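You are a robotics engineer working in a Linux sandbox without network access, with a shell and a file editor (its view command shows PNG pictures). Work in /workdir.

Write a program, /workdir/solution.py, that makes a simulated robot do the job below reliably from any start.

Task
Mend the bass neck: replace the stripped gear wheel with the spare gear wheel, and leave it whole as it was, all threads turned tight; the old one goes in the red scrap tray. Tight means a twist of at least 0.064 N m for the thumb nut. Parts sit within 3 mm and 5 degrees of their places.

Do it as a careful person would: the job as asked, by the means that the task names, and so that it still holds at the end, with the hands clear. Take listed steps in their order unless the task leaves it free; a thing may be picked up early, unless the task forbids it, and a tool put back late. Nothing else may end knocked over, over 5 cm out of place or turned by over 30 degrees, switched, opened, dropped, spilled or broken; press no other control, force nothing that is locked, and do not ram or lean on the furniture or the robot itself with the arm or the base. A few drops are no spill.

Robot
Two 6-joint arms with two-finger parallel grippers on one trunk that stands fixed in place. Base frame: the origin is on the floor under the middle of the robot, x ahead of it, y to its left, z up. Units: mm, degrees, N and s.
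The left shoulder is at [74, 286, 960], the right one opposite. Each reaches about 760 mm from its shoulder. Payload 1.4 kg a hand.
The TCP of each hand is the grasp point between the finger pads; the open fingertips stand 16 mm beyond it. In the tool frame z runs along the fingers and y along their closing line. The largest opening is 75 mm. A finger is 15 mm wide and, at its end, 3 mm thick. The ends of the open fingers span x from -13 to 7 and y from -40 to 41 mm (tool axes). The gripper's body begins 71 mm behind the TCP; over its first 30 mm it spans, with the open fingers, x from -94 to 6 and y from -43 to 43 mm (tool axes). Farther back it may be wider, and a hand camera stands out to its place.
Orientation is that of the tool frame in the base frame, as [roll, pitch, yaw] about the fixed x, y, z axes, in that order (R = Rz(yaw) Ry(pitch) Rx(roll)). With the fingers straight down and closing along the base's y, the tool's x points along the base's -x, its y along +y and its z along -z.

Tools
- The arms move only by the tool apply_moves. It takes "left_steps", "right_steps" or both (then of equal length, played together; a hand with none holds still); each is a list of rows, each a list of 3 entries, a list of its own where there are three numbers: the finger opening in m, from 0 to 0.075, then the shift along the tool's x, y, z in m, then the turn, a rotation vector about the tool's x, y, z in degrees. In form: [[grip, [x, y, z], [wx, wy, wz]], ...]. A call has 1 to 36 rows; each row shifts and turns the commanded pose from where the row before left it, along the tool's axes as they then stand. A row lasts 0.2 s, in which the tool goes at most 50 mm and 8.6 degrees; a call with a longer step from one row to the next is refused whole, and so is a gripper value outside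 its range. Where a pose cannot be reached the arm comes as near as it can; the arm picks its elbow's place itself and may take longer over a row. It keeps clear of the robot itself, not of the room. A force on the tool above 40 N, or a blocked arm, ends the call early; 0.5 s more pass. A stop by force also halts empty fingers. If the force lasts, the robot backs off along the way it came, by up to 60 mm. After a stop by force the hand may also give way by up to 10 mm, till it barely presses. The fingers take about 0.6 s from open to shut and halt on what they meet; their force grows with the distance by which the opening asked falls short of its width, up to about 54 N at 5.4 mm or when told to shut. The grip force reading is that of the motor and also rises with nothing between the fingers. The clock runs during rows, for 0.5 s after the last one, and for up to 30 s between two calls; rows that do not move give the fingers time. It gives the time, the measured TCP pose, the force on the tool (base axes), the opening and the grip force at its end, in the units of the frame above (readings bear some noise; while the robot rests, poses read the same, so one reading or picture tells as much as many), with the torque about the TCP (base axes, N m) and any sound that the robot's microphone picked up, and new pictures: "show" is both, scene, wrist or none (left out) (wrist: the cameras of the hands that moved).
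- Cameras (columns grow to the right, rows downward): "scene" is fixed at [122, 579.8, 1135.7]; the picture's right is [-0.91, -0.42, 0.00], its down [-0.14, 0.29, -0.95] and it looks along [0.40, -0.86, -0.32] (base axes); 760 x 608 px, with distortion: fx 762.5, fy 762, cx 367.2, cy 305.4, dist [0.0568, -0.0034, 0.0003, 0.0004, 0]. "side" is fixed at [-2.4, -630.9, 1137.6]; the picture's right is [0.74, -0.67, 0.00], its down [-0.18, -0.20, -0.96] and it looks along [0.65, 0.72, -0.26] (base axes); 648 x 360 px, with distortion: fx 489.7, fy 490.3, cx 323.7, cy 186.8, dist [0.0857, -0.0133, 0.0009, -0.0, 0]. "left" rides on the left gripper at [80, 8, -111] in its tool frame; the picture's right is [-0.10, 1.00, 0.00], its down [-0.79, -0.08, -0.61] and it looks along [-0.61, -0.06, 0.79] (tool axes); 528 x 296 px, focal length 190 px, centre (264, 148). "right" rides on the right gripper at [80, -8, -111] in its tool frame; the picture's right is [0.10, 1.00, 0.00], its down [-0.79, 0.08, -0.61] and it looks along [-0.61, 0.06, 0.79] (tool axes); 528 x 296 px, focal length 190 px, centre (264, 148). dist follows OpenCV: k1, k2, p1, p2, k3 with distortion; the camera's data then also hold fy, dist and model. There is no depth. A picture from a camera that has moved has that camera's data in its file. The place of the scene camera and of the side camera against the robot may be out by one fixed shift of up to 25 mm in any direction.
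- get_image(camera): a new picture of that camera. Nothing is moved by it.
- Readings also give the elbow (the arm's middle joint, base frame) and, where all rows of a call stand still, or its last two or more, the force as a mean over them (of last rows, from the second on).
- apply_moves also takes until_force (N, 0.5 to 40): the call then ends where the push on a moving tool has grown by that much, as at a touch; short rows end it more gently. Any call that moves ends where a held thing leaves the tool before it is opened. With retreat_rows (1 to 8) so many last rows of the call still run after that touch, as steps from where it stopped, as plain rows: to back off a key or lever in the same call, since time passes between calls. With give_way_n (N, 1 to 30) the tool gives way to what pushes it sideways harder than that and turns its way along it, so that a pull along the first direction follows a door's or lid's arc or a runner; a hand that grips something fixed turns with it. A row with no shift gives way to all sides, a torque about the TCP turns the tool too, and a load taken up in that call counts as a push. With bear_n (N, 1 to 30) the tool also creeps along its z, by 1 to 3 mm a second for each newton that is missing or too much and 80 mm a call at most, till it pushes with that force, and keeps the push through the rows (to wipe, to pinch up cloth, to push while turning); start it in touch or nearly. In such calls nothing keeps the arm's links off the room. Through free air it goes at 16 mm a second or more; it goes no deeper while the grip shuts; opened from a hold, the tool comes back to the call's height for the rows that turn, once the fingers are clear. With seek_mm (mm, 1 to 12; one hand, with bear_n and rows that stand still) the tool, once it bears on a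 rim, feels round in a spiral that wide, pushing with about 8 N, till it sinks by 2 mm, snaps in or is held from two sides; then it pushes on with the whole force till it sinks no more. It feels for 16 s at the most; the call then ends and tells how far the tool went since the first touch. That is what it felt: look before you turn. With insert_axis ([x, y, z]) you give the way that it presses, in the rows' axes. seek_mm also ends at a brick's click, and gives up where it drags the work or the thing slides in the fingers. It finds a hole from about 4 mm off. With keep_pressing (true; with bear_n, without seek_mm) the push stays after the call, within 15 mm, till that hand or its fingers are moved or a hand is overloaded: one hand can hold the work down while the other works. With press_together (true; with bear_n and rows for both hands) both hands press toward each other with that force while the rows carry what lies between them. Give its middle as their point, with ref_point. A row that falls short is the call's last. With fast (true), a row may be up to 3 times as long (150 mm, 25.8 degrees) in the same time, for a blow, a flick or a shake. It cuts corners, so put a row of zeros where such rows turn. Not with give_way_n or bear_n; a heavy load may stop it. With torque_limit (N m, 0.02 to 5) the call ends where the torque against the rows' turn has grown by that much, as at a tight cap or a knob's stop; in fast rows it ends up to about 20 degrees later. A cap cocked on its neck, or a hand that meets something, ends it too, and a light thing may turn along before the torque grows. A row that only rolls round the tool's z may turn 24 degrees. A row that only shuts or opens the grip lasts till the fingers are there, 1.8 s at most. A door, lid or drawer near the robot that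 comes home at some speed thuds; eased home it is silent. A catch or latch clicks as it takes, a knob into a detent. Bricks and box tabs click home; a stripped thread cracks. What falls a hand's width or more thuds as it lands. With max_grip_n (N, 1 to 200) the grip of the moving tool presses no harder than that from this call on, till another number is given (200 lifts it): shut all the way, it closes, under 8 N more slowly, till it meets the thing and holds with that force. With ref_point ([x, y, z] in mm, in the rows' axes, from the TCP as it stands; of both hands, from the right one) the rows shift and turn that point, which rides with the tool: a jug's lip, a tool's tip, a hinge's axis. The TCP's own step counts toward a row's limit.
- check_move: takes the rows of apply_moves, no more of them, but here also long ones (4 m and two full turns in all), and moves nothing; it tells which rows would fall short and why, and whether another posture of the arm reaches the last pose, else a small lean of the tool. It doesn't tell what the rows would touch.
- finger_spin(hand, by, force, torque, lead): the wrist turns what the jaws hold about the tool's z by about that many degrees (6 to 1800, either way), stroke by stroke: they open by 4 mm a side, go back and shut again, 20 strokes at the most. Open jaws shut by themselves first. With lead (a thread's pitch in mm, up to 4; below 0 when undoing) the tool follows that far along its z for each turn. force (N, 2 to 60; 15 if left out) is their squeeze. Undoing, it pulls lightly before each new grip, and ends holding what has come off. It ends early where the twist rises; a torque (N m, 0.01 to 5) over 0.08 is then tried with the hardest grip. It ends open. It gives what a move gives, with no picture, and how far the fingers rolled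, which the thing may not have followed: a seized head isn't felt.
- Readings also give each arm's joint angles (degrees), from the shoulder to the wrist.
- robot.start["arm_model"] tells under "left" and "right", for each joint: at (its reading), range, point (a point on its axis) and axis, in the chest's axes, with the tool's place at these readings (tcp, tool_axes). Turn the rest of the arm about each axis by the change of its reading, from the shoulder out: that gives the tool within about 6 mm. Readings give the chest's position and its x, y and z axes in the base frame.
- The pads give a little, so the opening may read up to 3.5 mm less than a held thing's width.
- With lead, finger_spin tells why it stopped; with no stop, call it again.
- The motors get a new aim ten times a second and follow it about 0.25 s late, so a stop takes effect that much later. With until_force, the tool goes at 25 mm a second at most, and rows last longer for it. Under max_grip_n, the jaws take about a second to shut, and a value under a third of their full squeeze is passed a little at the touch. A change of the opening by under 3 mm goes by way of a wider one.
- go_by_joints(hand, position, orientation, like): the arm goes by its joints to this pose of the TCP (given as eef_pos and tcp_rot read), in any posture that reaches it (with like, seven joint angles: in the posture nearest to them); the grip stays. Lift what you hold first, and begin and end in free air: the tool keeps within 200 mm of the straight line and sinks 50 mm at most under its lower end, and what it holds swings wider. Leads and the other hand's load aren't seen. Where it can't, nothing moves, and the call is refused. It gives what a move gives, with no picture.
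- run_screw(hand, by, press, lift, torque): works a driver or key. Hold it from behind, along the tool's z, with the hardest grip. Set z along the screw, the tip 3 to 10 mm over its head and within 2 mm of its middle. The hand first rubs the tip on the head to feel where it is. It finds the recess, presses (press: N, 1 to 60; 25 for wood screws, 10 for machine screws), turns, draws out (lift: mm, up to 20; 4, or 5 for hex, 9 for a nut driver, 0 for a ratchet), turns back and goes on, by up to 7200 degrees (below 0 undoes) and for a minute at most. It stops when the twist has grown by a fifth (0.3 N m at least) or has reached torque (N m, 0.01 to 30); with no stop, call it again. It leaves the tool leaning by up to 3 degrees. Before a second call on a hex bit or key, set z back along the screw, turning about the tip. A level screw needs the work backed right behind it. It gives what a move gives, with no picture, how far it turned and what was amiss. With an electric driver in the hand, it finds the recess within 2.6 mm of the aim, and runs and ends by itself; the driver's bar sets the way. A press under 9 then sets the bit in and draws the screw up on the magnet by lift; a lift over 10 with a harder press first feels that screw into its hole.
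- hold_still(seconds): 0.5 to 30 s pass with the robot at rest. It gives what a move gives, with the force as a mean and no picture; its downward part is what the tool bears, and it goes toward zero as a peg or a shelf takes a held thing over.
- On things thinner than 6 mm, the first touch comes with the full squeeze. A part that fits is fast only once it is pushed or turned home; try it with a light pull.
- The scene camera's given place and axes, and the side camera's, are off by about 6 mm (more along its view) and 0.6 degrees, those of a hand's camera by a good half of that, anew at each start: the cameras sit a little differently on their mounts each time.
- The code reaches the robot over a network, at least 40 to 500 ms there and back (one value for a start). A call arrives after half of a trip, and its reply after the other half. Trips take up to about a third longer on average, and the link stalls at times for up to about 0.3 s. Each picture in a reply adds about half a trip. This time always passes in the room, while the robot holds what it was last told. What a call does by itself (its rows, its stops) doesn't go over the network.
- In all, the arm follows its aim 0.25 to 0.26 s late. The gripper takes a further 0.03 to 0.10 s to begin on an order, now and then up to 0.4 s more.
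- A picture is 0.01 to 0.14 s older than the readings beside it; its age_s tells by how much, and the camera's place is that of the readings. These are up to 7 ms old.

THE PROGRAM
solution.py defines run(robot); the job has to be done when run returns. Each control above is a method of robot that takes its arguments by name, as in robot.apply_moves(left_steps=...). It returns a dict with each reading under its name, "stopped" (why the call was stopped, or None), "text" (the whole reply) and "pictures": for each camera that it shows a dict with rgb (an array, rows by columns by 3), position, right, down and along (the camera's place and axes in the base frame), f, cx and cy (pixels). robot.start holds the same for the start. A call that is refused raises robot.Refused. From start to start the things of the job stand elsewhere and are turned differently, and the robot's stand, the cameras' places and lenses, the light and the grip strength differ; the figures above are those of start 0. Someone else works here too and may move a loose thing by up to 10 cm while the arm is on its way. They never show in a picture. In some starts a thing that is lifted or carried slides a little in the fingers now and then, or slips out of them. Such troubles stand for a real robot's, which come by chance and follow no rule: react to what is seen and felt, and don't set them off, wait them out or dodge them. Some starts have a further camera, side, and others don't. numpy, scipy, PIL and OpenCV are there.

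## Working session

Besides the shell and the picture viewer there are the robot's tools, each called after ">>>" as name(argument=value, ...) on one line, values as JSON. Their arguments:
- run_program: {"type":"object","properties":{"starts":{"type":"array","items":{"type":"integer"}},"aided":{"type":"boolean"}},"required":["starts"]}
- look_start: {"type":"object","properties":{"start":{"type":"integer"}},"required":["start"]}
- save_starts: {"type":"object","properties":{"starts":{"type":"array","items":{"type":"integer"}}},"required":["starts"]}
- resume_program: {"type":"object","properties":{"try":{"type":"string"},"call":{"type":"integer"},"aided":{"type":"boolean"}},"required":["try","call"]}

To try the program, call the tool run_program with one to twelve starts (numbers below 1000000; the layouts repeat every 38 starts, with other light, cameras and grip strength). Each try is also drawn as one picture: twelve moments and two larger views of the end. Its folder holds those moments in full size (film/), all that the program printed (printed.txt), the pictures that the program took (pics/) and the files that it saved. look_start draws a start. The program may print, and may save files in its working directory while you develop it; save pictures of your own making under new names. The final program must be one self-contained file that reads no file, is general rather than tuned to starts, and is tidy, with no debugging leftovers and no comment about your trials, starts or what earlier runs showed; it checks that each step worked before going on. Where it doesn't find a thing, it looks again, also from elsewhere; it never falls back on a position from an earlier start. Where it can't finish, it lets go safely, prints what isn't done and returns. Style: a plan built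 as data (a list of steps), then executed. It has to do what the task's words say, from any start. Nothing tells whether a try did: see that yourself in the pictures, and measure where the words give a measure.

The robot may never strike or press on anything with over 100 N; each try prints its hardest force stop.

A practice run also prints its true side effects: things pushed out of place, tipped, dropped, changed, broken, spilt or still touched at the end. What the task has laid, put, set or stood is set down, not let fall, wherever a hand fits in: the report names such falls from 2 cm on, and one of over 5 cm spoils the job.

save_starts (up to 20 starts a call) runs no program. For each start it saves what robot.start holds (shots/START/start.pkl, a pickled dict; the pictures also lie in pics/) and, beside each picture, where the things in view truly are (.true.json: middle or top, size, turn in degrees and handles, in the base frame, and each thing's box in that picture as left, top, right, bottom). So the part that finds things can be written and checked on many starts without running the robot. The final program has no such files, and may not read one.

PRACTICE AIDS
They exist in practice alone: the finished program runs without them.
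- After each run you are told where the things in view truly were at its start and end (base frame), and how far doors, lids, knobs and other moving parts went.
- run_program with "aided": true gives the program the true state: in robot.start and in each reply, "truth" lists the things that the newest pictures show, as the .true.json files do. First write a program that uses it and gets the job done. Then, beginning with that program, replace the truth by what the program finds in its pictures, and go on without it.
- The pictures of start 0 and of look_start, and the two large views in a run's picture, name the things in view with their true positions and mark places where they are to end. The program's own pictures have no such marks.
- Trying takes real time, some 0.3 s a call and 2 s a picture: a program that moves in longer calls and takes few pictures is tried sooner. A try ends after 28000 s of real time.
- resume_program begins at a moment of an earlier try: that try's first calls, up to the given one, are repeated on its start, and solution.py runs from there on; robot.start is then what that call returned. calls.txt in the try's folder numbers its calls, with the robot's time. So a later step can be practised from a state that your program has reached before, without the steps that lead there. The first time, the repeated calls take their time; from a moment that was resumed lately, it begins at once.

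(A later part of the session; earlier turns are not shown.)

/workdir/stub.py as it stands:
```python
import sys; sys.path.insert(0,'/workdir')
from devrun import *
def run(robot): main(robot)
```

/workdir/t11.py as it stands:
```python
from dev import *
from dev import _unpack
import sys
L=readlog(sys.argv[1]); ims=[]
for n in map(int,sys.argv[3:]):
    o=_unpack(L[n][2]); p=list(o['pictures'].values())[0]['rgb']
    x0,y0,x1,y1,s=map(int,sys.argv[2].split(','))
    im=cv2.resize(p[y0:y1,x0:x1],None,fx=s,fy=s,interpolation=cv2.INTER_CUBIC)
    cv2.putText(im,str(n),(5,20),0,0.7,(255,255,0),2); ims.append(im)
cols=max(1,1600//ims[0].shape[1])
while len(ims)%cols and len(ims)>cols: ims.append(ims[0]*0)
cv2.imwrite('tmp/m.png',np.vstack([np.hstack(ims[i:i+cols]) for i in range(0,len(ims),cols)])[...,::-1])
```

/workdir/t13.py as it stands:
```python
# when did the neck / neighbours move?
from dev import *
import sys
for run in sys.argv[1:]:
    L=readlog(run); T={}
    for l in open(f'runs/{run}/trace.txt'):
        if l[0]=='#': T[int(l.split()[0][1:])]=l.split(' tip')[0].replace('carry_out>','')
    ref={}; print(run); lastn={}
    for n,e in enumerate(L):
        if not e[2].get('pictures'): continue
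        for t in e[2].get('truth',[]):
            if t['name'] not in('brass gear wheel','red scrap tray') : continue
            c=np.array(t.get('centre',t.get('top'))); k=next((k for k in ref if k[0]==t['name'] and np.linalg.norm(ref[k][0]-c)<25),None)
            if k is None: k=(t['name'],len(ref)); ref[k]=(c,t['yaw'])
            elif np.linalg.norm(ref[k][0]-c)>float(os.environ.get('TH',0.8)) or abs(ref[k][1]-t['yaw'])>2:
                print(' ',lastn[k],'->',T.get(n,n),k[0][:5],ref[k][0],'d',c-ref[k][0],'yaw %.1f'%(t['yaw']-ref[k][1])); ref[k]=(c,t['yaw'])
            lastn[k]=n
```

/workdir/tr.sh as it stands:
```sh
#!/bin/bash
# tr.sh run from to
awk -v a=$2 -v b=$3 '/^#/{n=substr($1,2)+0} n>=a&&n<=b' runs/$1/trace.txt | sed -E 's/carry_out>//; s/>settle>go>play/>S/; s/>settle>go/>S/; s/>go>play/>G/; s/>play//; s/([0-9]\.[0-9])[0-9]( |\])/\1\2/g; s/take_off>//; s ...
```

View /workdir/tmp/m.png

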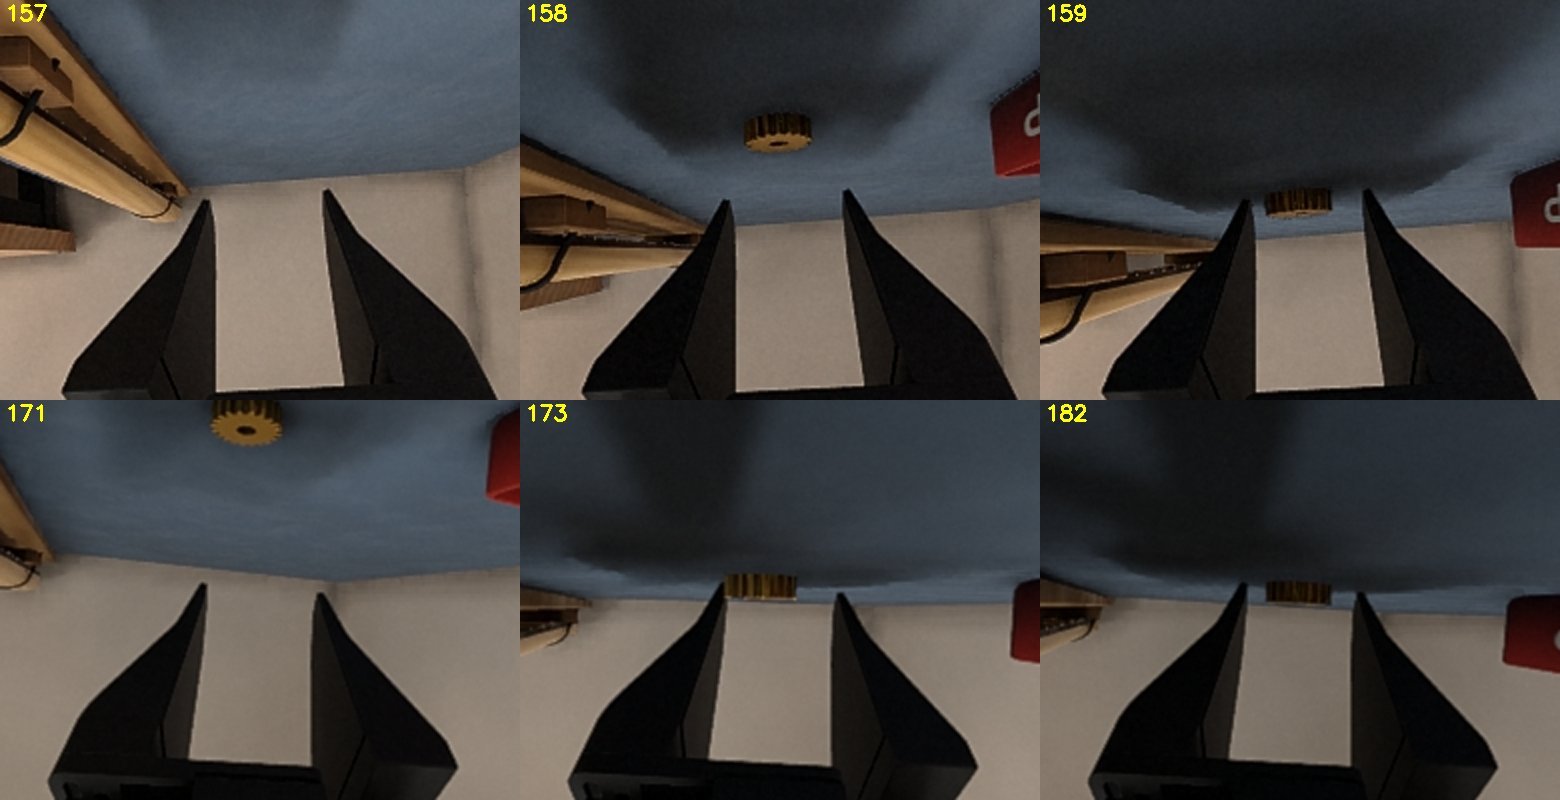

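```bash
cd /workdir && cp stub.py solution.py && grep -h "left the tool" runs/02[23]*/trace.txt | grep '^#' | cut -c1-210
```

```text
(no output)
```

>>> run_program(starts=[130,132,134,136,137,138,140,141,143,144,148,149], aided=true)

```text
start 130: the program ran to its end; ended at 986 s after 268 calls; force stops 0; side effects: none; picture: runs/028_start130/film.png
truly, at the start (base frame, mm): brass gear wheel middle [458.0, -115.0, 805.0], turned 135.0 degrees; nylon thrust washer middle [458.0, -115.0, 812.0], turned 135.0 degrees; brass gear wheel middle [496.0, -76.0, 805.0], turned 135.0 degrees; nylon thrust washer middle [496.0, -76.0, 812.0], turned 135.0 degrees; spare gear wheel middle [274.0, 62.0, 744.0], turned -159.0 degrees; nylon thrust washer middle [404.0, -61.0, 812.0], turned 135.0 degrees; brass gear wheel middle [443.0, -23.0, 805.0], turned 135.0 degrees; nylon thrust washer middle [443.0, -23.0, 812.0], turned 135.0 degrees; thumb nut middle [458.0, -115.0, 818.0], turned 135.0 degrees; thumb nut middle [496.0, -76.0, 818.0], turned 135.0 degrees; thumb nut middle [404.0, -61.0, 818.0], turned 135.0 degrees; thumb nut middle [443.0, -23.0, 818.0], turned 135.0 degrees; stripped gear wheel middle [404.0, -61.0, 805.0], turned 135.0 degrees; red scrap tray top [575.0, 100.0, 744.0], turned -51.0 degrees; red pole magnet middle [339.0, 144.0, 752.0], turned -45.0 degrees; blue pole magnet middle [371.0, 113.0, 752.0], turned -45.0 degrees
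truly, at the end (base frame, mm): brass gear wheel middle [458.0, -115.0, 805.0], turned 135.0 degrees; nylon thrust washer middle [458.0, -115.0, 812.0], turned 135.0 degrees; brass gear wheel middle [496.0, -77.0, 805.0], turned 135.0 degrees; nylon thrust washer middle [496.0, -77.0, 812.0], turned 135.0 degrees; spare gear wheel middle [404.0, -61.0, 805.0], turned 90.0 degrees; nylon thrust washer middle [404.0, -61.0, 812.0], turned 136.0 degrees; brass gear wheel middle [442.0, -23.0, 805.0], turned 135.0 degrees; nylon thrust washer middle [442.0, -23.0, 812.0], turned 135.0 degrees; thumb nut middle [458.0, -115.0, 818.0], turned 135.0 degrees; thumb nut middle [496.0, -77.0, 818.0], turned 135.0 degrees; thumb nut middle [404.0, -61.0, 818.0], turned 170.0 degrees; thumb nut middle [442.0, -23.0, 818.0], turned 135.0 degrees; stripped gear wheel middle [575.0, 100.0, 748.0], turned 69.0 degrees; red scrap tray top [575.0, 100.0, 744.0], turned -51.0 degrees; red pickup coil middle [223.0, 378.0, 748.0], turned 45.0 degrees; cream pickup cover middle [216.0, 194.0, 748.0], turned -45.0 degrees
#262 the thumb nut bears a twist of 0.23 N m

start 132: the program ran to its end; ended at 1090 s after 280 calls; force stops 0; side effects: none; picture: runs/028_start132/film.png
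truly, at the start (base frame, mm): brass gear wheel middle [458.0, -114.0, 805.0], turned 135.0 degrees; nylon thrust washer middle [458.0, -114.0, 812.0], turned 135.0 degrees; brass gear wheel middle [496.0, -76.0, 805.0], turned 135.0 degrees; nylon thrust washer middle [496.0, -76.0, 812.0], turned 135.0 degrees; spare gear wheel middle [289.0, 82.0, 744.0], turned 57.0 degrees; nylon thrust washer middle [404.0, -61.0, 812.0], turned 135.0 degrees; brass gear wheel middle [443.0, -23.0, 805.0], turned 135.0 degrees; nylon thrust washer middle [443.0, -23.0, 812.0], turned 135.0 degrees; thumb nut middle [458.0, -114.0, 818.0], turned 135.0 degrees; thumb nut middle [496.0, -76.0, 818.0], turned 135.0 degrees; thumb nut middle [404.0, -61.0, 818.0], turned 135.0 degrees; thumb nut middle [443.0, -23.0, 818.0], turned 135.0 degrees; stripped gear wheel middle [404.0, -61.0, 805.0], turned 135.0 degrees; red scrap tray top [608.0, 130.0, 744.0], turned -14.0 degrees; blue pole magnet middle [371.0, 113.0, 752.0], turned -45.0 degrees; red pole magnet middle [339.0, 144.0, 752.0], turned -45.0 degrees
truly, at the end (base frame, mm): brass gear wheel middle [458.0, -115.0, 805.0], turned 135.0 degrees; nylon thrust washer middle [458.0, -115.0, 812.0], turned 135.0 degrees; brass gear wheel middle [496.0, -77.0, 805.0], turned 135.0 degrees; nylon thrust washer middle [496.0, -77.0, 812.0], turned 135.0 degrees; spare gear wheel middle [404.0, -61.0, 805.0], turned -46.0 degrees; nylon thrust washer middle [404.0, -61.0, 812.0], turned 127.0 degrees; brass gear wheel middle [442.0, -23.0, 805.0], turned 135.0 degrees; nylon thrust washer middle [442.0, -23.0, 812.0], turned 135.0 degrees; thumb nut middle [458.0, -115.0, 818.0], turned 135.0 degrees; thumb nut middle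 [496.0, -77.0, 818.0], turned 135.0 degrees; thumb nut middle [404.0, -61.0, 818.0], turned 159.0 degrees; thumb nut middle [442.0, -23.0, 818.0], turned 135.0 degrees; stripped gear wheel middle [612.0, 130.0, 748.0], turned -83.0 degrees; red scrap tray top [608.0, 130.0, 744.0], turned -14.0 degrees; red pickup coil middle [223.0, 378.0, 748.0], turned 45.0 degrees; cream pickup cover middle [216.0, 194.0, 748.0], turned -45.0 degrees
#274 the thumb nut bears a twist of 0.21 N m

start 134: the program ran to its end; ended at 1085 s after 284 calls; force stops 0; side effects: none; picture: runs/028_start134/film.png
truly, at the start (base frame, mm): brass gear wheel middle [458.0, -114.0, 805.0], turned 135.0 degrees; nylon thrust washer middle [458.0, -114.0, 812.0], turned 135.0 degrees; brass gear wheel middle [496.0, -76.0, 805.0], turned 135.0 degrees; nylon thrust washer middle [496.0, -76.0, 812.0], turned 135.0 degrees; spare gear wheel middle [270.0, -21.0, 744.0], turned -19.0 degrees; nylon thrust washer middle [404.0, -61.0, 812.0], turned 135.0 degrees; brass gear wheel middle [443.0, -23.0, 805.0], turned 135.0 degrees; nylon thrust washer middle [443.0, -23.0, 812.0], turned 135.0 degrees; thumb nut middle [458.0, -114.0, 818.0], turned 135.0 degrees; thumb nut middle [496.0, -76.0, 818.0], turned 135.0 degrees; thumb nut middle [404.0, -61.0, 818.0], turned 135.0 degrees; thumb nut middle [443.0, -23.0, 818.0], turned 135.0 degrees; stripped gear wheel middle [404.0, -61.0, 805.0], turned 135.0 degrees; red scrap tray top [665.0, 52.0, 744.0], turned -13.0 degrees; red pole magnet middle [339.0, 144.0, 752.0], turned -45.0 degrees; blue pole magnet middle [371.0, 113.0, 752.0], turned -45.0 degrees
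truly, at the end (base frame, mm): brass gear wheel middle [457.0, -115.0, 805.0], turned 135.0 degrees; nylon thrust washer middle [457.0, -115.0, 812.0], turned 135.0 degrees; brass gear wheel middle [496.0, -76.0, 805.0], turned 135.0 degrees; nylon thrust washer middle [496.0, -76.0, 812.0], turned 135.0 degrees; spare gear wheel middle [403.0, -61.0, 805.0], turned -115.0 degrees; nylon thrust washer middle [404.0, -61.0, 812.0], turned 128.0 degrees; brass gear wheel middle [442.0, -23.0, 805.0], turned 135.0 degrees; nylon thrust washer middle [442.0, -23.0, 812.0], turned 135.0 degrees; thumb nut middle [458.0, -114.0, 818.0], turned 135.0 degrees; thumb nut middle [496.0, -76.0, 818.0], turned 135.0 degrees; thumb nut middle [404.0, -61.0, 818.0], turned 161.0 degrees; thumb nut middle [442.0, -23.0, 818.0], turned 135.0 degrees; stripped gear wheel middle [676.0, 52.0, 748.0], turned -88.0 degrees; red scrap tray top [665.0, 52.0, 744.0], turned -13.0 degrees; cream pickup cover middle [216.0, 194.0, 748.0], turned -45.0 degrees; red pickup coil middle [223.0, 378.0, 748.0], turned 45.0 degrees
#278 the thumb nut bears a twist of 0.25 N m

start 136: the program ran to its end; ended at 1055 s after 270 calls; force stops 0; side effects: none; picture: runs/028_start136/film.png
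truly, at the start (base frame, mm): brass gear wheel middle [458.0, -114.0, 805.0], turned 135.0 degrees; nylon thrust washer middle [458.0, -114.0, 812.0], turned 135.0 degrees; brass gear wheel middle [496.0, -76.0, 805.0], turned 135.0 degrees; nylon thrust washer middle [496.0, -76.0, 812.0], turned 135.0 degrees; spare gear wheel middle [327.0, 50.0, 744.0], turned 160.0 degrees; nylon thrust washer middle [404.0, -61.0, 812.0], turned 135.0 degrees; brass gear wheel middle [443.0, -23.0, 805.0], turned 135.0 degrees; nylon thrust washer middle [443.0, -23.0, 812.0], turned 135.0 degrees; thumb nut middle [458.0, -114.0, 818.0], turned 135.0 degrees; thumb nut middle [496.0, -76.0, 818.0], turned 135.0 degrees; thumb nut middle [404.0, -61.0, 818.0], turned 135.0 degrees; thumb nut middle [443.0, -23.0, 818.0], turned 135.0 degrees; stripped gear wheel middle [404.0, -61.0, 805.0], turned 135.0 degrees; red scrap tray top [610.0, 137.0, 744.0], turned -72.0 degrees; red pole magnet middle [339.0, 144.0, 752.0], turned -45.0 degrees; blue pole magnet middle [371.0, 113.0, 752.0], turned -45.0 degrees
truly, at the end (base frame, mm): brass gear wheel middle [458.0, -114.0, 805.0], turned 135.0 degrees; nylon thrust washer middle [458.0, -114.0, 812.0], turned 135.0 degrees; brass gear wheel middle [496.0, -76.0, 805.0], turned 135.0 degrees; nylon thrust washer middle [496.0, -76.0, 812.0], turned 135.0 degrees; spare gear wheel middle [404.0, -61.0, 805.0], turned 70.0 degrees; nylon thrust washer middle [404.0, -61.0, 812.0], turned 144.0 degrees; brass gear wheel middle [442.0, -23.0, 805.0], turned 135.0 degrees; nylon thrust washer middle [442.0, -22.0, 812.0], turned 135.0 degrees; thumb nut middle [458.0, -114.0, 818.0], turned 135.0 degrees; thumb nut middle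 [496.0, -76.0, 818.0], turned 135.0 degrees; thumb nut middle [404.0, -61.0, 818.0], turned 165.0 degrees; thumb nut middle [442.0, -22.0, 818.0], turned 135.0 degrees; stripped gear wheel middle [609.0, 137.0, 748.0], turned -170.0 degrees; red scrap tray top [610.0, 137.0, 744.0], turned -72.0 degrees; red pickup coil middle [223.0, 378.0, 748.0], turned 45.0 degrees; cream pickup cover middle [216.0, 194.0, 748.0], turned -45.0 degrees
#264 the thumb nut bears a twist of 0.24 N m

start 137: the program ran to its end; ended at 1076 s after 285 calls; force stops 0; side effects: none; picture: runs/028_start137/film.png
truly, at the start (base frame, mm): brass gear wheel middle [458.0, -114.0, 805.0], turned 135.0 degrees; nylon thrust washer middle [458.0, -114.0, 812.0], turned 135.0 degrees; brass gear wheel middle [496.0, -76.0, 805.0], turned 135.0 degrees; nylon thrust washer middle [496.0, -76.0, 812.0], turned 135.0 degrees; spare gear wheel middle [315.0, 5.0, 744.0], turned 48.0 degrees; nylon thrust washer middle [404.0, -61.0, 812.0], turned 135.0 degrees; brass gear wheel middle [443.0, -23.0, 805.0], turned 135.0 degrees; nylon thrust washer middle [443.0, -23.0, 812.0], turned 135.0 degrees; thumb nut middle [458.0, -114.0, 818.0], turned 135.0 degrees; thumb nut middle [496.0, -76.0, 818.0], turned 135.0 degrees; thumb nut middle [404.0, -61.0, 818.0], turned 135.0 degrees; thumb nut middle [443.0, -23.0, 818.0], turned 135.0 degrees; stripped gear wheel middle [404.0, -61.0, 805.0], turned 135.0 degrees; red scrap tray top [646.0, 132.0, 744.0], turned -45.0 degrees; red pole magnet middle [339.0, 144.0, 752.0], turned -45.0 degrees; blue pole magnet middle [371.0, 113.0, 752.0], turned -45.0 degrees
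truly, at the end (base frame, mm): brass gear wheel middle [458.0, -115.0, 805.0], turned 135.0 degrees; nylon thrust washer middle [457.0, -115.0, 812.0], turned 135.0 degrees; brass gear wheel middle [496.0, -76.0, 805.0], turned 135.0 degrees; nylon thrust washer middle [496.0, -77.0, 812.0], turned 135.0 degrees; spare gear wheel middle [404.0, -61.0, 805.0], turned -42.0 degrees; nylon thrust washer middle [404.0, -61.0, 812.0], turned -170.0 degrees; brass gear wheel middle [442.0, -23.0, 805.0], turned 135.0 degrees; nylon thrust washer middle [442.0, -23.0, 812.0], turned 135.0 degrees; thumb nut middle [458.0, -115.0, 818.0], turned 135.0 degrees; thumb nut middle [496.0, -77.0, 818.0], turned 135.0 degrees; thumb nut middle [404.0, -61.0, 818.0], turned 126.0 degrees; thumb nut middle [442.0, -23.0, 818.0], turned 135.0 degrees; stripped gear wheel middle [652.0, 134.0, 748.0], turned -124.0 degrees; red scrap tray top [646.0, 132.0, 744.0], turned -45.0 degrees; red pickup coil middle [223.0, 378.0, 748.0], turned 45.0 degrees; cream pickup cover middle [216.0, 194.0, 748.0], turned -45.0 degrees
#279 the thumb nut bears a twist of 0.27 N m

start 138: the program ran to its end; ended at 1134 s after 292 calls; force stops 0; side effects: none; picture: runs/028_start138/film.png
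truly, at the start (base frame, mm): brass gear wheel middle [458.0, -115.0, 805.0], turned 135.0 degrees; nylon thrust washer middle [458.0, -115.0, 812.0], turned 135.0 degrees; brass gear wheel middle [496.0, -76.0, 805.0], turned 135.0 degrees; nylon thrust washer middle [496.0, -76.0, 812.0], turned 135.0 degrees; spare gear wheel middle [298.0, 34.0, 744.0], turned -58.0 degrees; nylon thrust washer middle [404.0, -61.0, 812.0], turned 135.0 degrees; brass gear wheel middle [443.0, -23.0, 805.0], turned 135.0 degrees; nylon thrust washer middle [443.0, -23.0, 812.0], turned 135.0 degrees; thumb nut middle [458.0, -115.0, 818.0], turned 135.0 degrees; thumb nut middle [496.0, -76.0, 818.0], turned 135.0 degrees; thumb nut middle [404.0, -61.0, 818.0], turned 135.0 degrees; thumb nut middle [443.0, -23.0, 818.0], turned 135.0 degrees; stripped gear wheel middle [404.0, -61.0, 805.0], turned 135.0 degrees; red scrap tray top [602.0, 117.0, 744.0], turned -22.0 degrees; red pole magnet middle [339.0, 144.0, 752.0], turned -45.0 degrees; blue pole magnet middle [371.0, 113.0, 752.0], turned -45.0 degrees
truly, at the end (base frame, mm): brass gear wheel middle [458.0, -115.0, 805.0], turned 135.0 degrees; nylon thrust washer middle [458.0, -115.0, 812.0], turned 135.0 degrees; brass gear wheel middle [496.0, -77.0, 805.0], turned 135.0 degrees; nylon thrust washer middle [496.0, -77.0, 812.0], turned 135.0 degrees; spare gear wheel middle [404.0, -61.0, 805.0], turned -141.0 degrees; nylon thrust washer middle [404.0, -61.0, 812.0], turned 169.0 degrees; brass gear wheel middle [443.0, -23.0, 805.0], turned 135.0 degrees; nylon thrust washer middle [442.0, -23.0, 812.0], turned 135.0 degrees; thumb nut middle [458.0, -115.0, 818.0], turned 135.0 degrees; thumb nut middle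 [496.0, -77.0, 818.0], turned 135.0 degrees; thumb nut middle [404.0, -61.0, 818.0], turned 151.0 degrees; thumb nut middle [442.0, -23.0, 818.0], turned 135.0 degrees; stripped gear wheel middle [608.0, 117.0, 748.0], turned 176.0 degrees; red scrap tray top [602.0, 117.0, 744.0], turned -22.0 degrees; red pickup coil middle [223.0, 378.0, 748.0], turned 45.0 degrees; cream pickup cover middle [216.0, 194.0, 748.0], turned -45.0 degrees
#284 the thumb nut bears a twist of 0.19 N m

start 140: the program ran to its end; ended at 1962 s after 410 calls; force stops 0; side effects: none; picture: runs/028_start140/film.png
truly, at the start (base frame, mm): brass gear wheel middle [458.0, -114.0, 805.0], turned 135.0 degrees; nylon thrust washer middle [458.0, -114.0, 812.0], turned 135.0 degrees; brass gear wheel middle [496.0, -76.0, 805.0], turned 135.0 degrees; nylon thrust washer middle [496.0, -76.0, 812.0], turned 135.0 degrees; spare gear wheel middle [288.0, 10.0, 744.0], turned -49.0 degrees; nylon thrust washer middle [404.0, -61.0, 812.0], turned 135.0 degrees; brass gear wheel middle [443.0, -23.0, 805.0], turned 135.0 degrees; nylon thrust washer middle [443.0, -23.0, 812.0], turned 135.0 degrees; thumb nut middle [458.0, -114.0, 818.0], turned 135.0 degrees; thumb nut middle [496.0, -76.0, 818.0], turned 135.0 degrees; thumb nut middle [404.0, -61.0, 818.0], turned 135.0 degrees; thumb nut middle [443.0, -23.0, 818.0], turned 135.0 degrees; stripped gear wheel middle [404.0, -61.0, 805.0], turned 135.0 degrees; red scrap tray top [644.0, 88.0, 744.0], turned -22.0 degrees; red pole magnet middle [339.0, 144.0, 752.0], turned -45.0 degrees; blue pole magnet middle [371.0, 113.0, 752.0], turned -45.0 degrees
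truly, at the end (base frame, mm): brass gear wheel middle [402.0, -115.0, 809.0], turned 143.0 degrees; nylon thrust washer middle [402.0, -115.0, 815.0], turned 144.0 degrees; brass gear wheel middle [438.0, -75.0, 809.0], turned 138.0 degrees; nylon thrust washer middle [438.0, -74.0, 816.0], turned 139.0 degrees; spare gear wheel middle [288.0, 10.0, 744.0], turned -49.0 degrees; nylon thrust washer middle [313.0, 76.0, 742.0], turned 91.0 degrees; brass gear wheel middle [381.0, -24.0, 810.0], turned 141.0 degrees; nylon thrust washer middle [381.0, -24.0, 816.0], turned 137.0 degrees; thumb nut middle [402.0, -115.0, 822.0], turned 138.0 degrees; thumb nut middle [438.0, -74.0, 823.0], turned 138.0 degrees; thumb nut middle [347.0, 32.0, 744.0], turned 64.0 degrees; thumb nut middle [381.0, -24.0, 823.0], turned 138.0 degrees; stripped gear wheel middle [338.0, -124.0, 744.0], turned -97.0 degrees; red scrap tray top [644.0, 88.0, 744.0], turned -22.0 degrees; cream pickup cover middle [216.0, 194.0, 748.0], turned -45.0 degrees; red pickup coil middle [223.0, 378.0, 748.0], turned 45.0 degrees
#184 trying to lay the stripped gear wheel in the red tray: the stripped gear wheel could not be picked up
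#240 trying to lay the stripped gear wheel in the red tray: the stripped gear wheel could not be picked up
#294 trying to lay the stripped gear wheel in the red tray: the stripped gear wheel could not be picked up
#352 trying to lay the stripped gear wheel in the red tray: the stripped gear wheel could not be picked up
#408 trying to lay the stripped gear wheel in the red tray: the left arm stopped: stopped in row 5 (left hand): the held thing left the tool; the commanded pose is now the measured one
#408 NOT DONE: lay the stripped gear wheel in the red tray; put on the spare gear wheel; put on the washer; start the thumb nut; tighten the thumb nut; inspect the tuner

start 141: the program ran to its end; ended at 991 s after 268 calls; force stops 0; side effects: none; picture: runs/028_start141/film.png
truly, at the start (base frame, mm): brass gear wheel middle [458.0, -114.0, 805.0], turned 135.0 degrees; nylon thrust washer middle [458.0, -114.0, 812.0], turned 135.0 degrees; brass gear wheel middle [496.0, -76.0, 805.0], turned 135.0 degrees; nylon thrust washer middle [496.0, -76.0, 812.0], turned 135.0 degrees; spare gear wheel middle [274.0, 51.0, 744.0], turned 84.0 degrees; nylon thrust washer middle [404.0, -61.0, 812.0], turned 135.0 degrees; brass gear wheel middle [443.0, -23.0, 805.0], turned 135.0 degrees; nylon thrust washer middle [443.0, -23.0, 812.0], turned 135.0 degrees; thumb nut middle [458.0, -114.0, 818.0], turned 135.0 degrees; thumb nut middle [496.0, -76.0, 818.0], turned 135.0 degrees; thumb nut middle [404.0, -61.0, 818.0], turned 135.0 degrees; thumb nut middle [443.0, -23.0, 818.0], turned 135.0 degrees; stripped gear wheel middle [404.0, -61.0, 805.0], turned 135.0 degrees; red scrap tray top [595.0, 114.0, 744.0], turned -28.0 degrees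; red pole magnet middle [339.0, 144.0, 752.0], turned -45.0 degrees; blue pole magnet middle [371.0, 113.0, 752.0], turned -45.0 degrees
truly, at the end (base frame, mm): brass gear wheel middle [458.0, -114.0, 805.0], turned 135.0 degrees; nylon thrust washer middle [458.0, -114.0, 812.0], turned 135.0 degrees; brass gear wheel middle [496.0, -76.0, 805.0], turned 135.0 degrees; nylon thrust washer middle [496.0, -76.0, 812.0], turned 135.0 degrees; spare gear wheel middle [404.0, -60.0, 805.0], turned -18.0 degrees; nylon thrust washer middle [404.0, -61.0, 812.0], turned 113.0 degrees; brass gear wheel middle [442.0, -23.0, 805.0], turned 135.0 degrees; nylon thrust washer middle [442.0, -23.0, 812.0], turned 135.0 degrees; thumb nut middle [458.0, -114.0, 818.0], turned 135.0 degrees; thumb nut middle [496.0, -76.0, 818.0], turned 135.0 degrees; thumb nut middle [404.0, -61.0, 818.0], turned 166.0 degrees; thumb nut middle [442.0, -22.0, 818.0], turned 135.0 degrees; stripped gear wheel middle [607.0, 125.0, 748.0], turned -174.0 degrees; red scrap tray top [595.0, 114.0, 744.0], turned -28.0 degrees; cream pickup cover middle [216.0, 194.0, 748.0], turned -45.0 degrees; red pickup coil middle [223.0, 378.0, 748.0], turned 45.0 degrees
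#262 the thumb nut bears a twist of 0.33 N m

start 143: the program ran to its end; ended at 1026 s after 274 calls; force stops 0; side effects: none; picture: runs/028_start143/film.png
truly, at the start (base frame, mm): brass gear wheel middle [458.0, -115.0, 805.0], turned 135.0 degrees; nylon thrust washer middle [458.0, -115.0, 812.0], turned 135.0 degrees; brass gear wheel middle [496.0, -76.0, 805.0], turned 135.0 degrees; nylon thrust washer middle [496.0, -76.0, 812.0], turned 135.0 degrees; spare gear wheel middle [304.0, 30.0, 744.0], turned -112.0 degrees; nylon thrust washer middle [404.0, -61.0, 812.0], turned 135.0 degrees; brass gear wheel middle [443.0, -23.0, 805.0], turned 135.0 degrees; nylon thrust washer middle [443.0, -23.0, 812.0], turned 135.0 degrees; thumb nut middle [458.0, -115.0, 818.0], turned 135.0 degrees; thumb nut middle [496.0, -76.0, 818.0], turned 135.0 degrees; thumb nut middle [404.0, -61.0, 818.0], turned 135.0 degrees; thumb nut middle [443.0, -23.0, 818.0], turned 135.0 degrees; stripped gear wheel middle [404.0, -61.0, 805.0], turned 135.0 degrees; red scrap tray top [540.0, 92.0, 744.0], turned -12.0 degrees; red pole magnet middle [339.0, 144.0, 752.0], turned -45.0 degrees; blue pole magnet middle [371.0, 113.0, 752.0], turned -45.0 degrees
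truly, at the end (base frame, mm): brass gear wheel middle [458.0, -115.0, 805.0], turned 135.0 degrees; nylon thrust washer middle [458.0, -115.0, 812.0], turned 135.0 degrees; brass gear wheel middle [496.0, -77.0, 805.0], turned 135.0 degrees; nylon thrust washer middle [496.0, -77.0, 812.0], turned 135.0 degrees; spare gear wheel middle [404.0, -61.0, 805.0], turned 156.0 degrees; nylon thrust washer middle [404.0, -61.0, 812.0], turned -59.0 degrees; brass gear wheel middle [442.0, -23.0, 805.0], turned 135.0 degrees; nylon thrust washer middle [442.0, -23.0, 812.0], turned 135.0 degrees; thumb nut middle [458.0, -115.0, 818.0], turned 135.0 degrees; thumb nut middle [496.0, -76.0, 818.0], turned 135.0 degrees; thumb nut middle [404.0, -61.0, 818.0], turned 177.0 degrees; thumb nut middle [442.0, -23.0, 818.0], turned 135.0 degrees; stripped gear wheel middle [549.0, 89.0, 748.0], turned -64.0 degrees; red scrap tray top [540.0, 92.0, 744.0], turned -12.0 degrees; red pickup coil middle [223.0, 378.0, 748.0], turned 45.0 degrees; cream pickup cover middle [216.0, 194.0, 748.0], turned -45.0 degrees
#268 the thumb nut bears a twist of 0.27 N m

start 144: the program ran to its end; ended at 1142 s after 281 calls; force stops 0; side effects: none; picture: runs/028_start144/film.png
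truly, at the start (base frame, mm): brass gear wheel middle [458.0, -115.0, 805.0], turned 135.0 degrees; nylon thrust washer middle [458.0, -115.0, 812.0], turned 135.0 degrees; brass gear wheel middle [496.0, -76.0, 805.0], turned 135.0 degrees; nylon thrust washer middle [496.0, -76.0, 812.0], turned 135.0 degrees; spare gear wheel middle [252.0, 121.0, 744.0], turned -60.0 degrees; nylon thrust washer middle [404.0, -61.0, 812.0], turned 135.0 degrees; brass gear wheel middle [443.0, -23.0, 805.0], turned 135.0 degrees; nylon thrust washer middle [443.0, -23.0, 812.0], turned 135.0 degrees; thumb nut middle [458.0, -115.0, 818.0], turned 135.0 degrees; thumb nut middle [496.0, -76.0, 818.0], turned 135.0 degrees; thumb nut middle [404.0, -61.0, 818.0], turned 135.0 degrees; thumb nut middle [443.0, -23.0, 818.0], turned 135.0 degrees; stripped gear wheel middle [404.0, -61.0, 805.0], turned 135.0 degrees; red scrap tray top [618.0, 87.0, 744.0], turned -71.0 degrees; red pole magnet middle [339.0, 144.0, 752.0], turned -45.0 degrees; blue pole magnet middle [371.0, 113.0, 752.0], turned -45.0 degrees
truly, at the end (base frame, mm): brass gear wheel middle [458.0, -115.0, 805.0], turned 135.0 degrees; nylon thrust washer middle [458.0, -114.0, 812.0], turned 135.0 degrees; brass gear wheel middle [496.0, -76.0, 805.0], turned 135.0 degrees; nylon thrust washer middle [496.0, -76.0, 812.0], turned 135.0 degrees; spare gear wheel middle [404.0, -61.0, 805.0], turned -108.0 degrees; nylon thrust washer middle [405.0, -61.0, 812.0], turned 135.0 degrees; brass gear wheel middle [442.0, -23.0, 805.0], turned 135.0 degrees; nylon thrust washer middle [442.0, -23.0, 812.0], turned 135.0 degrees; thumb nut middle [458.0, -115.0, 818.0], turned 135.0 degrees; thumb nut middle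 [496.0, -76.0, 818.0], turned 135.0 degrees; thumb nut middle [404.0, -61.0, 818.0], turned 168.0 degrees; thumb nut middle [442.0, -23.0, 818.0], turned 135.0 degrees; stripped gear wheel middle [628.0, 83.0, 748.0], turned -112.0 degrees; red scrap tray top [618.0, 87.0, 744.0], turned -71.0 degrees; red pickup coil middle [223.0, 378.0, 748.0], turned 45.0 degrees; cream pickup cover middle [216.0, 194.0, 748.0], turned -45.0 degrees
#275 the thumb nut bears a twist of 0.39 N m

start 148: the program ran to its end; ended at 998 s after 269 calls; force stops 0; side effects: none; picture: runs/028_start148/film.png
truly, at the start (base frame, mm): brass gear wheel middle [458.0, -115.0, 805.0], turned 135.0 degrees; nylon thrust washer middle [458.0, -115.0, 812.0], turned 135.0 degrees; brass gear wheel middle [496.0, -76.0, 805.0], turned 135.0 degrees; nylon thrust washer middle [496.0, -76.0, 812.0], turned 135.0 degrees; spare gear wheel middle [297.0, 2.0, 744.0], turned -23.0 degrees; nylon thrust washer middle [404.0, -61.0, 812.0], turned 135.0 degrees; brass gear wheel middle [443.0, -23.0, 805.0], turned 135.0 degrees; nylon thrust washer middle [443.0, -23.0, 812.0], turned 135.0 degrees; thumb nut middle [458.0, -115.0, 818.0], turned 135.0 degrees; thumb nut middle [496.0, -76.0, 818.0], turned 135.0 degrees; thumb nut middle [404.0, -61.0, 818.0], turned 135.0 degrees; thumb nut middle [443.0, -23.0, 818.0], turned 135.0 degrees; stripped gear wheel middle [404.0, -61.0, 805.0], turned 135.0 degrees; red scrap tray top [597.0, 35.0, 744.0], turned -70.0 degrees; red pole magnet middle [339.0, 144.0, 752.0], turned -45.0 degrees; blue pole magnet middle [371.0, 113.0, 752.0], turned -45.0 degrees
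truly, at the end (base frame, mm): brass gear wheel middle [458.0, -115.0, 805.0], turned 135.0 degrees; nylon thrust washer middle [458.0, -115.0, 812.0], turned 135.0 degrees; brass gear wheel middle [496.0, -77.0, 805.0], turned 135.0 degrees; nylon thrust washer middle [496.0, -77.0, 812.0], turned 135.0 degrees; spare gear wheel middle [404.0, -61.0, 805.0], turned -114.0 degrees; nylon thrust washer middle [404.0, -61.0, 812.0], turned 134.0 degrees; brass gear wheel middle [442.0, -23.0, 805.0], turned 135.0 degrees; nylon thrust washer middle [442.0, -23.0, 812.0], turned 135.0 degrees; thumb nut middle [458.0, -115.0, 818.0], turned 135.0 degrees; thumb nut middle [496.0, -77.0, 818.0], turned 135.0 degrees; thumb nut middle [404.0, -61.0, 818.0], turned 170.0 degrees; thumb nut middle [442.0, -23.0, 818.0], turned 135.0 degrees; stripped gear wheel middle [606.0, 41.0, 748.0], turned -64.0 degrees; red scrap tray top [597.0, 35.0, 744.0], turned -70.0 degrees; red pickup coil middle [223.0, 378.0, 748.0], turned 45.0 degrees; cream pickup cover middle [216.0, 194.0, 748.0], turned -45.0 degrees
#263 the thumb nut bears a twist of 0.47 N m

start 149: the program ran to its end; ended at 1106 s after 273 calls; force stops 0; side effects: none; picture: runs/028_start149/film.png
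truly, at the start (base frame, mm): brass gear wheel middle [458.0, -114.0, 805.0], turned 135.0 degrees; nylon thrust washer middle [458.0, -114.0, 812.0], turned 135.0 degrees; brass gear wheel middle [496.0, -76.0, 805.0], turned 135.0 degrees; nylon thrust washer middle [496.0, -76.0, 812.0], turned 135.0 degrees; spare gear wheel middle [277.0, 78.0, 744.0], turned 118.0 degrees; nylon thrust washer middle [404.0, -61.0, 812.0], turned 135.0 degrees; brass gear wheel middle [443.0, -23.0, 805.0], turned 135.0 degrees; nylon thrust washer middle [443.0, -23.0, 812.0], turned 135.0 degrees; thumb nut middle [458.0, -114.0, 818.0], turned 135.0 degrees; thumb nut middle [496.0, -76.0, 818.0], turned 135.0 degrees; thumb nut middle [404.0, -61.0, 818.0], turned 135.0 degrees; thumb nut middle [443.0, -23.0, 818.0], turned 135.0 degrees; stripped gear wheel middle [404.0, -61.0, 805.0], turned 135.0 degrees; red scrap tray top [602.0, 110.0, 744.0], turned -9.0 degrees; red pole magnet middle [339.0, 144.0, 752.0], turned -45.0 degrees; blue pole magnet middle [371.0, 113.0, 752.0], turned -45.0 degrees
truly, at the end (base frame, mm): brass gear wheel middle [457.0, -116.0, 805.0], turned 135.0 degrees; nylon thrust washer middle [457.0, -115.0, 812.0], turned 135.0 degrees; brass gear wheel middle [495.0, -77.0, 805.0], turned 135.0 degrees; nylon thrust washer middle [496.0, -77.0, 812.0], turned 135.0 degrees; spare gear wheel middle [404.0, -62.0, 805.0], turned 105.0 degrees; nylon thrust washer middle [404.0, -61.0, 812.0], turned 90.0 degrees; brass gear wheel middle [442.0, -23.0, 805.0], turned 135.0 degrees; nylon thrust washer middle [442.0, -24.0, 812.0], turned 135.0 degrees; thumb nut middle [457.0, -115.0, 818.0], turned 135.0 degrees; thumb nut middle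 [495.0, -77.0, 818.0], turned 135.0 degrees; thumb nut middle [404.0, -62.0, 818.0], turned 121.0 degrees; thumb nut middle [442.0, -23.0, 818.0], turned 135.0 degrees; stripped gear wheel middle [612.0, 109.0, 748.0], turned 179.0 degrees; red scrap tray top [602.0, 110.0, 744.0], turned -9.0 degrees; red pickup coil middle [223.0, 378.0, 748.0], turned 45.0 degrees; cream pickup cover middle [216.0, 194.0, 748.0], turned -45.0 degrees
#267 the thumb nut bears a twist of 0.28 N m
```

```bash
cd /workdir && python3 t18.py 028_start140 | cut -c1-110 | head -20; python3 t13.py 028_start140 | head -20; ./tr.sh 028_start140 134 168 140
```

```text
028_start140
  #106 lay_aside>travel>settle: thumb nut [345  30 848] tilt 1
  #111 : thumb nut [347  32 744] tilt 0
  #118 lay_aside>travel>settle: hrust washer [309  75 843] tilt 0
  #123 : hrust washer [313  76 742] tilt 0
  #130 lay_aside>travel>settle: d gear wheel [308 -45 846] tilt 0
  #135 : d gear wheel [310 -44 744] tilt 0
  #138 take>pick>settle: d gear wheel [ 353 -107  744] tilt 0
  #408 locate_tray>views_of>close_views: d gear wheel [ 338 -124  744] tilt 0
028_start140
  20 -> #27 t128 r take_off>unscrew>grip_nut>reach>settle>go brass [458.00 -114.00 805.00] d [0.00 -1.00 0.00] yaw 0.0
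  50 -> #57 t224 r take_off>unscrew>grip_nut>reach>settle>go brass [443.00 -23.00 805.00] d [-1.00 0.00 0.00] yaw 0.0
  64 -> #71 t269 r take_off>unscrew>grip_nut>reach>settle>go brass [442.00 -23.00 805.00] d [1.00 0.00 0.00] yaw 0.0
  78 -> #85 t314 r take_off>unscrew>grip_nut>reach>settle>go brass [443.00 -23.00 805.00] d [-1.00 0.00 0.00] yaw 0.0
  99 -> #106 t385 r take_off>lay_aside>travel>settle>go brass [496.00 -76.00 805.00] d [0.00 -1.00 0.00] yaw 0.0
#134 t488 r lay_aside>lower>rise>go tip [-95.6 17.1 27.4] h72 l1 op 41.6 F [-0.1 -0.2 -0.7] Tz 0.0 
== done: take off the stripped gear wheel
#136 t498 r scrap>take>pick>travel>park>go tip [-167.7 -230.5 161.2] h0 l5 op 41.6 F [-0.8 1.1 -1.6] Tz -0.0 
#137 t506 l scrap>take>pick>travel>S tip [-92.1 15.2 25.2] h-58 l20 op 42.9 F [-1.2 0.8 -0.7] Tz -0.0 
#138 t510 l scrap>take>pick>S tip [-93.4 13.7 -54.6] h-58 l20 op 42.9 F [-0.6 0.2 -0.2] Tz 0.0 
#139 t513 l scrap>take>pick>travel>rise>go tip [-92.9 15.6 27.5] h-58 l20 op 42.9 F [2.3 -2.5 -1.1] Tz 0.0 
#140 t517 l scrap>take>pick>travel>S tip [-94.5 16.5 25.8] h-58 l20 op 42.9 F [-0.2 -0.3 -1.3] Tz 0.0 
#142 t522 l scrap>take>pick>locate>views_of>close_views>travel>park>go tip [-165.4 350.2 162.8] h0 l5 op 42.9 F [0.6 0.1 -0.8] Tz 0.0 
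#143 t529 r scrap>take>pick>locate>views_of>close_views>travel>S tip [-81.7 33.2 49.2] h46 l0 op 74.9 F [0.5 0.3 0.3] Tz 0.0 
#144 t537 r scrap>take>look_round>views_of>close_views>travel>S tip [-34.6 -35.3 48.8] h35 l0 op 74.9 F [-0.5 -0.7 -0.1] Tz 0.0 
#145 t548 r scrap>take>look_round>views_of>close_views>travel>S tip [-36.0 -36.0 49.4] h105 l0 op 74.9 F [-0.5 -0.2 -0.5] Tz 0.0 
#146 t560 r scrap>take>look_round>views_of>close_views>travel>S tip [-18.1 -23.6 48.8] h-36 l0 op 74.9 F [-0.8 -0.5 -0.3] Tz -0.0 
#147 t560 r scrap>take>look_round>views_of>close_views>travel>S tip [-18.2 -23.3 49.0] h-36 l0 op 74.9 F [-0.9 0.1 0.2] Tz -0.0 
#148 t570 r scrap>take>look_round>views_of>wide_views>travel>S tip [-27.1 -59.6 91.8] h30 l0 op 74.9 F [0.1 -0.5 -1.5] Tz 0.0 
#149 t580 r scrap>take>look_round>views_of>wide_views>travel>S tip [-6.8 10.5 82.2] h100 l0 op 74.9 F [0.9 1.8 -0.1] Tz 0.0 
#150 t593 r scrap>take>look_round>views_of>wide_views>travel>S tip [14.1 -109.2 84.0] h-40 l0 op 74.9 F [-6.6 -1.5 -1.2] Tz -0.0 
#151 t594 r scrap>take>look_round>views_of>wide_views>travel>S tip [13.8 -108.5 84.3] h-40 l0 op 74.9 F [-1.7 -0.2 -0.4] Tz -0.0 
#152 t604 r scrap>take>look_round>views_of>wide_views>travel>S tip [-107.9 49.5 80.7] h45 l0 op 74.9 F [-1.4 -1.2 -0.4] Tz 0.0 
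#153 t613 r scrap>take>look_round>views_of>wide_views>travel>S tip [46.3 -47.2 83.0] h25 l15 op 74.9 F [-0.3 0.7 -0.4] Tz 0.0 
#154 t623 r scrap>take>look_round>views_of>wide_views>travel>S tip [-75.2 -229.6 82.3] h-20 l0 op 74.9 F [0.6 0.2 0.3] Tz 0.0 
#155 t626 r scrap>take>pick>travel>park>go tip [-166.1 -229.8 160.3] h-0 l5 op 74.9 F [0.7 -0.1 -0.7] Tz -0.0 
#156 t634 l scrap>take>pick>travel>S tip [-48.8 -49.5 28.7] h-118 l20 op 42.9 F [-6.1 5.6 -0.6] Tz 0.0 
#157 t635 l scrap>take>pick>travel>S tip [-51.2 -49.3 25.5] h-118 l20 op 42.9 F [0.7 -0.7 -0.1] Tz 0.0 
#159 t642 l scrap>take>pick>locate>views_of>close_views>travel>park>go tip [-165.4 348.8 162.8] h-0 l5 op 42.9 F [-0.7 -0.3 -0.1] Tz 0.0 
#160 t648 r scrap>take>pick>locate>views_of>close_views>travel>S tip [-34.1 -35.9 48.0] h34 l0 op 74.9 F [-0.4 -0.3 0.4] Tz 0.0 
#161 t653 r scrap>take>pick>travel>park>go tip [-164.5 -228.7 162.0] h1 l5 op 74.9 F [-1.4 0.0 -3.1] Tz 0.0 
#162 t661 l scrap>take>pick>travel>S tip [-51.4 -50.9 28.2] h-109 l20 op 42.9 F [1.0 -0.9 -0.3] Tz 0.0 
#163 t662 l scrap>take>pick>travel>S tip [-51.3 -50.7 28.5] h-108 l20 op 42.9 F [-1.3 -0.1 -2.2] Tz -0.0 
#165 t668 l scrap>take>pick>locate>views_of>close_views>travel>park>go tip [-165.5 350.4 161.5] h-0 l5 op 42.9 F [-0.2 -0.1 0.3] Tz 0.0 
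#166 t675 r scrap>take>pick>locate>views_of>close_views>travel>S tip [-33.1 -34.9 48.2] h34 l0 op 74.9 F [-0.1 0.4 -0.4] Tz 0.0 
#167 t680 r scrap>take>pick>travel>park>go tip [-165.7 -230.1 161.9] h0 l5 op 74.9 F [0.0 1.4 0.7] Tz -0.0 
#168 t688 l scrap>take>pick>travel>S tip [-52.6 -48.3 24.1] h-108 l20 op 42.9 F [0.3 -1.3 0.6] Tz 0.0 
```

```bash
cd /workdir && ./tr.sh 028_start140 398 410 190; python3 t11.py 028_start140 0,0,528,296,1 143 157 168 144 404 405
```

```text
#398 t1914 l scrap>take>pick>locate>views_of>close_views>travel>park>go tip [-164.1 350.6 163.3] h-0 l5 op 42.9 F [0.6 1.0 1.0] Tz -0.0 
#399 t1921 r scrap>take>pick>locate>views_of>close_views>travel>S tip [-33.8 -35.4 49.6] h34 l0 op 74.9 F [-1.5 -0.5 0.2] Tz -0.0 
#400 t1929 r scrap>take>pick>travel>park>go tip [-164.2 -229.5 162.3] h0 l5 op 74.9 F [0.1 1.1 1.9] Tz -0.0 
#401 t1937 l scrap>take>pick>travel>S tip [-46.7 -48.6 28.0] h-58 l30 op 42.9 F [0.9 -1.3 0.4] Tz 0.0 
#402 t1941 l scrap>take>pick>S tip [-39.5 -55.7 -43.0] h-58 l33 op 43.2 F [-1.6 1.2 2.2] Tz -0.0 
#403 t1949 l scrap>take>pick>tremble tip [-33.7 -60.4 -61.7] h-58 l36 op 43.2 F [1.9 -1.0 4.7] Tz -0.1 
#404 t1950 l scrap>take>pick>close tip [-26.7 -56.4 -61.7] h-58 l36 op 25.9 F [3.7 -0.3 3.1] Tz -0.0 
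#406 t1954 l scrap>locate_tray>views_of>close_views>travel>rise>go tip [-42.3 -34.4 -21.6] h-57 l28 op 25.9 F [3.2 -2.2 -10.7] Tz 0.1 
#407 t1956 l scrap>locate_tray>views_of>close_views>travel>rise>go tip [-47.4 -31.7 27.0] h-57 l26 op 25.9 F [1.3 -1.8 -12.7] Tz 0.1 
#408 t1957 l scrap>locate_tray>views_of>close_views>travel>S tip [8.1 2.9 91.0] h-50 l33 op 0.0 F [0.4 0.3 0.5] Tz 0.0 stopped in row 5 (left hand): the held thing left the tool; the command
== trying to lay the stripped gear wheel in the red tray: the left arm stopped: stopped in row 5 (left hand): the held thing left the tool; the commanded pose is now the measured one
== NOT DONE: lay the stripped gear wheel in the red tray; put on the spare gear wheel; put on the washer; start the thumb nut; tighten the thumb nut; inspect the tuner
#409 t1958 l withdraw>recover>open tip [7.5 2.2 91.1] h-50 l33 op 30.1 F [1.0 -0.3 0.5] Tz 0.0 
#410 t1962 l withdraw>park>go tip [-165.2 350.7 164.9] h-0 l6 op 30.1 F [0.6 -0.7 1.3] Tz 0.0 
== done: take the hands awayTraceback (most recent call last):
  File "/workdir/t11.py", line 6, in <module>
    o=_unpack(L[n][2]); p=list(o['pictures'].values())[0]['rgb']
                          ~~~~~~~~~~~~~~~~~~~~~~~~~~~~^^^
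IndexError: list index out of range
```

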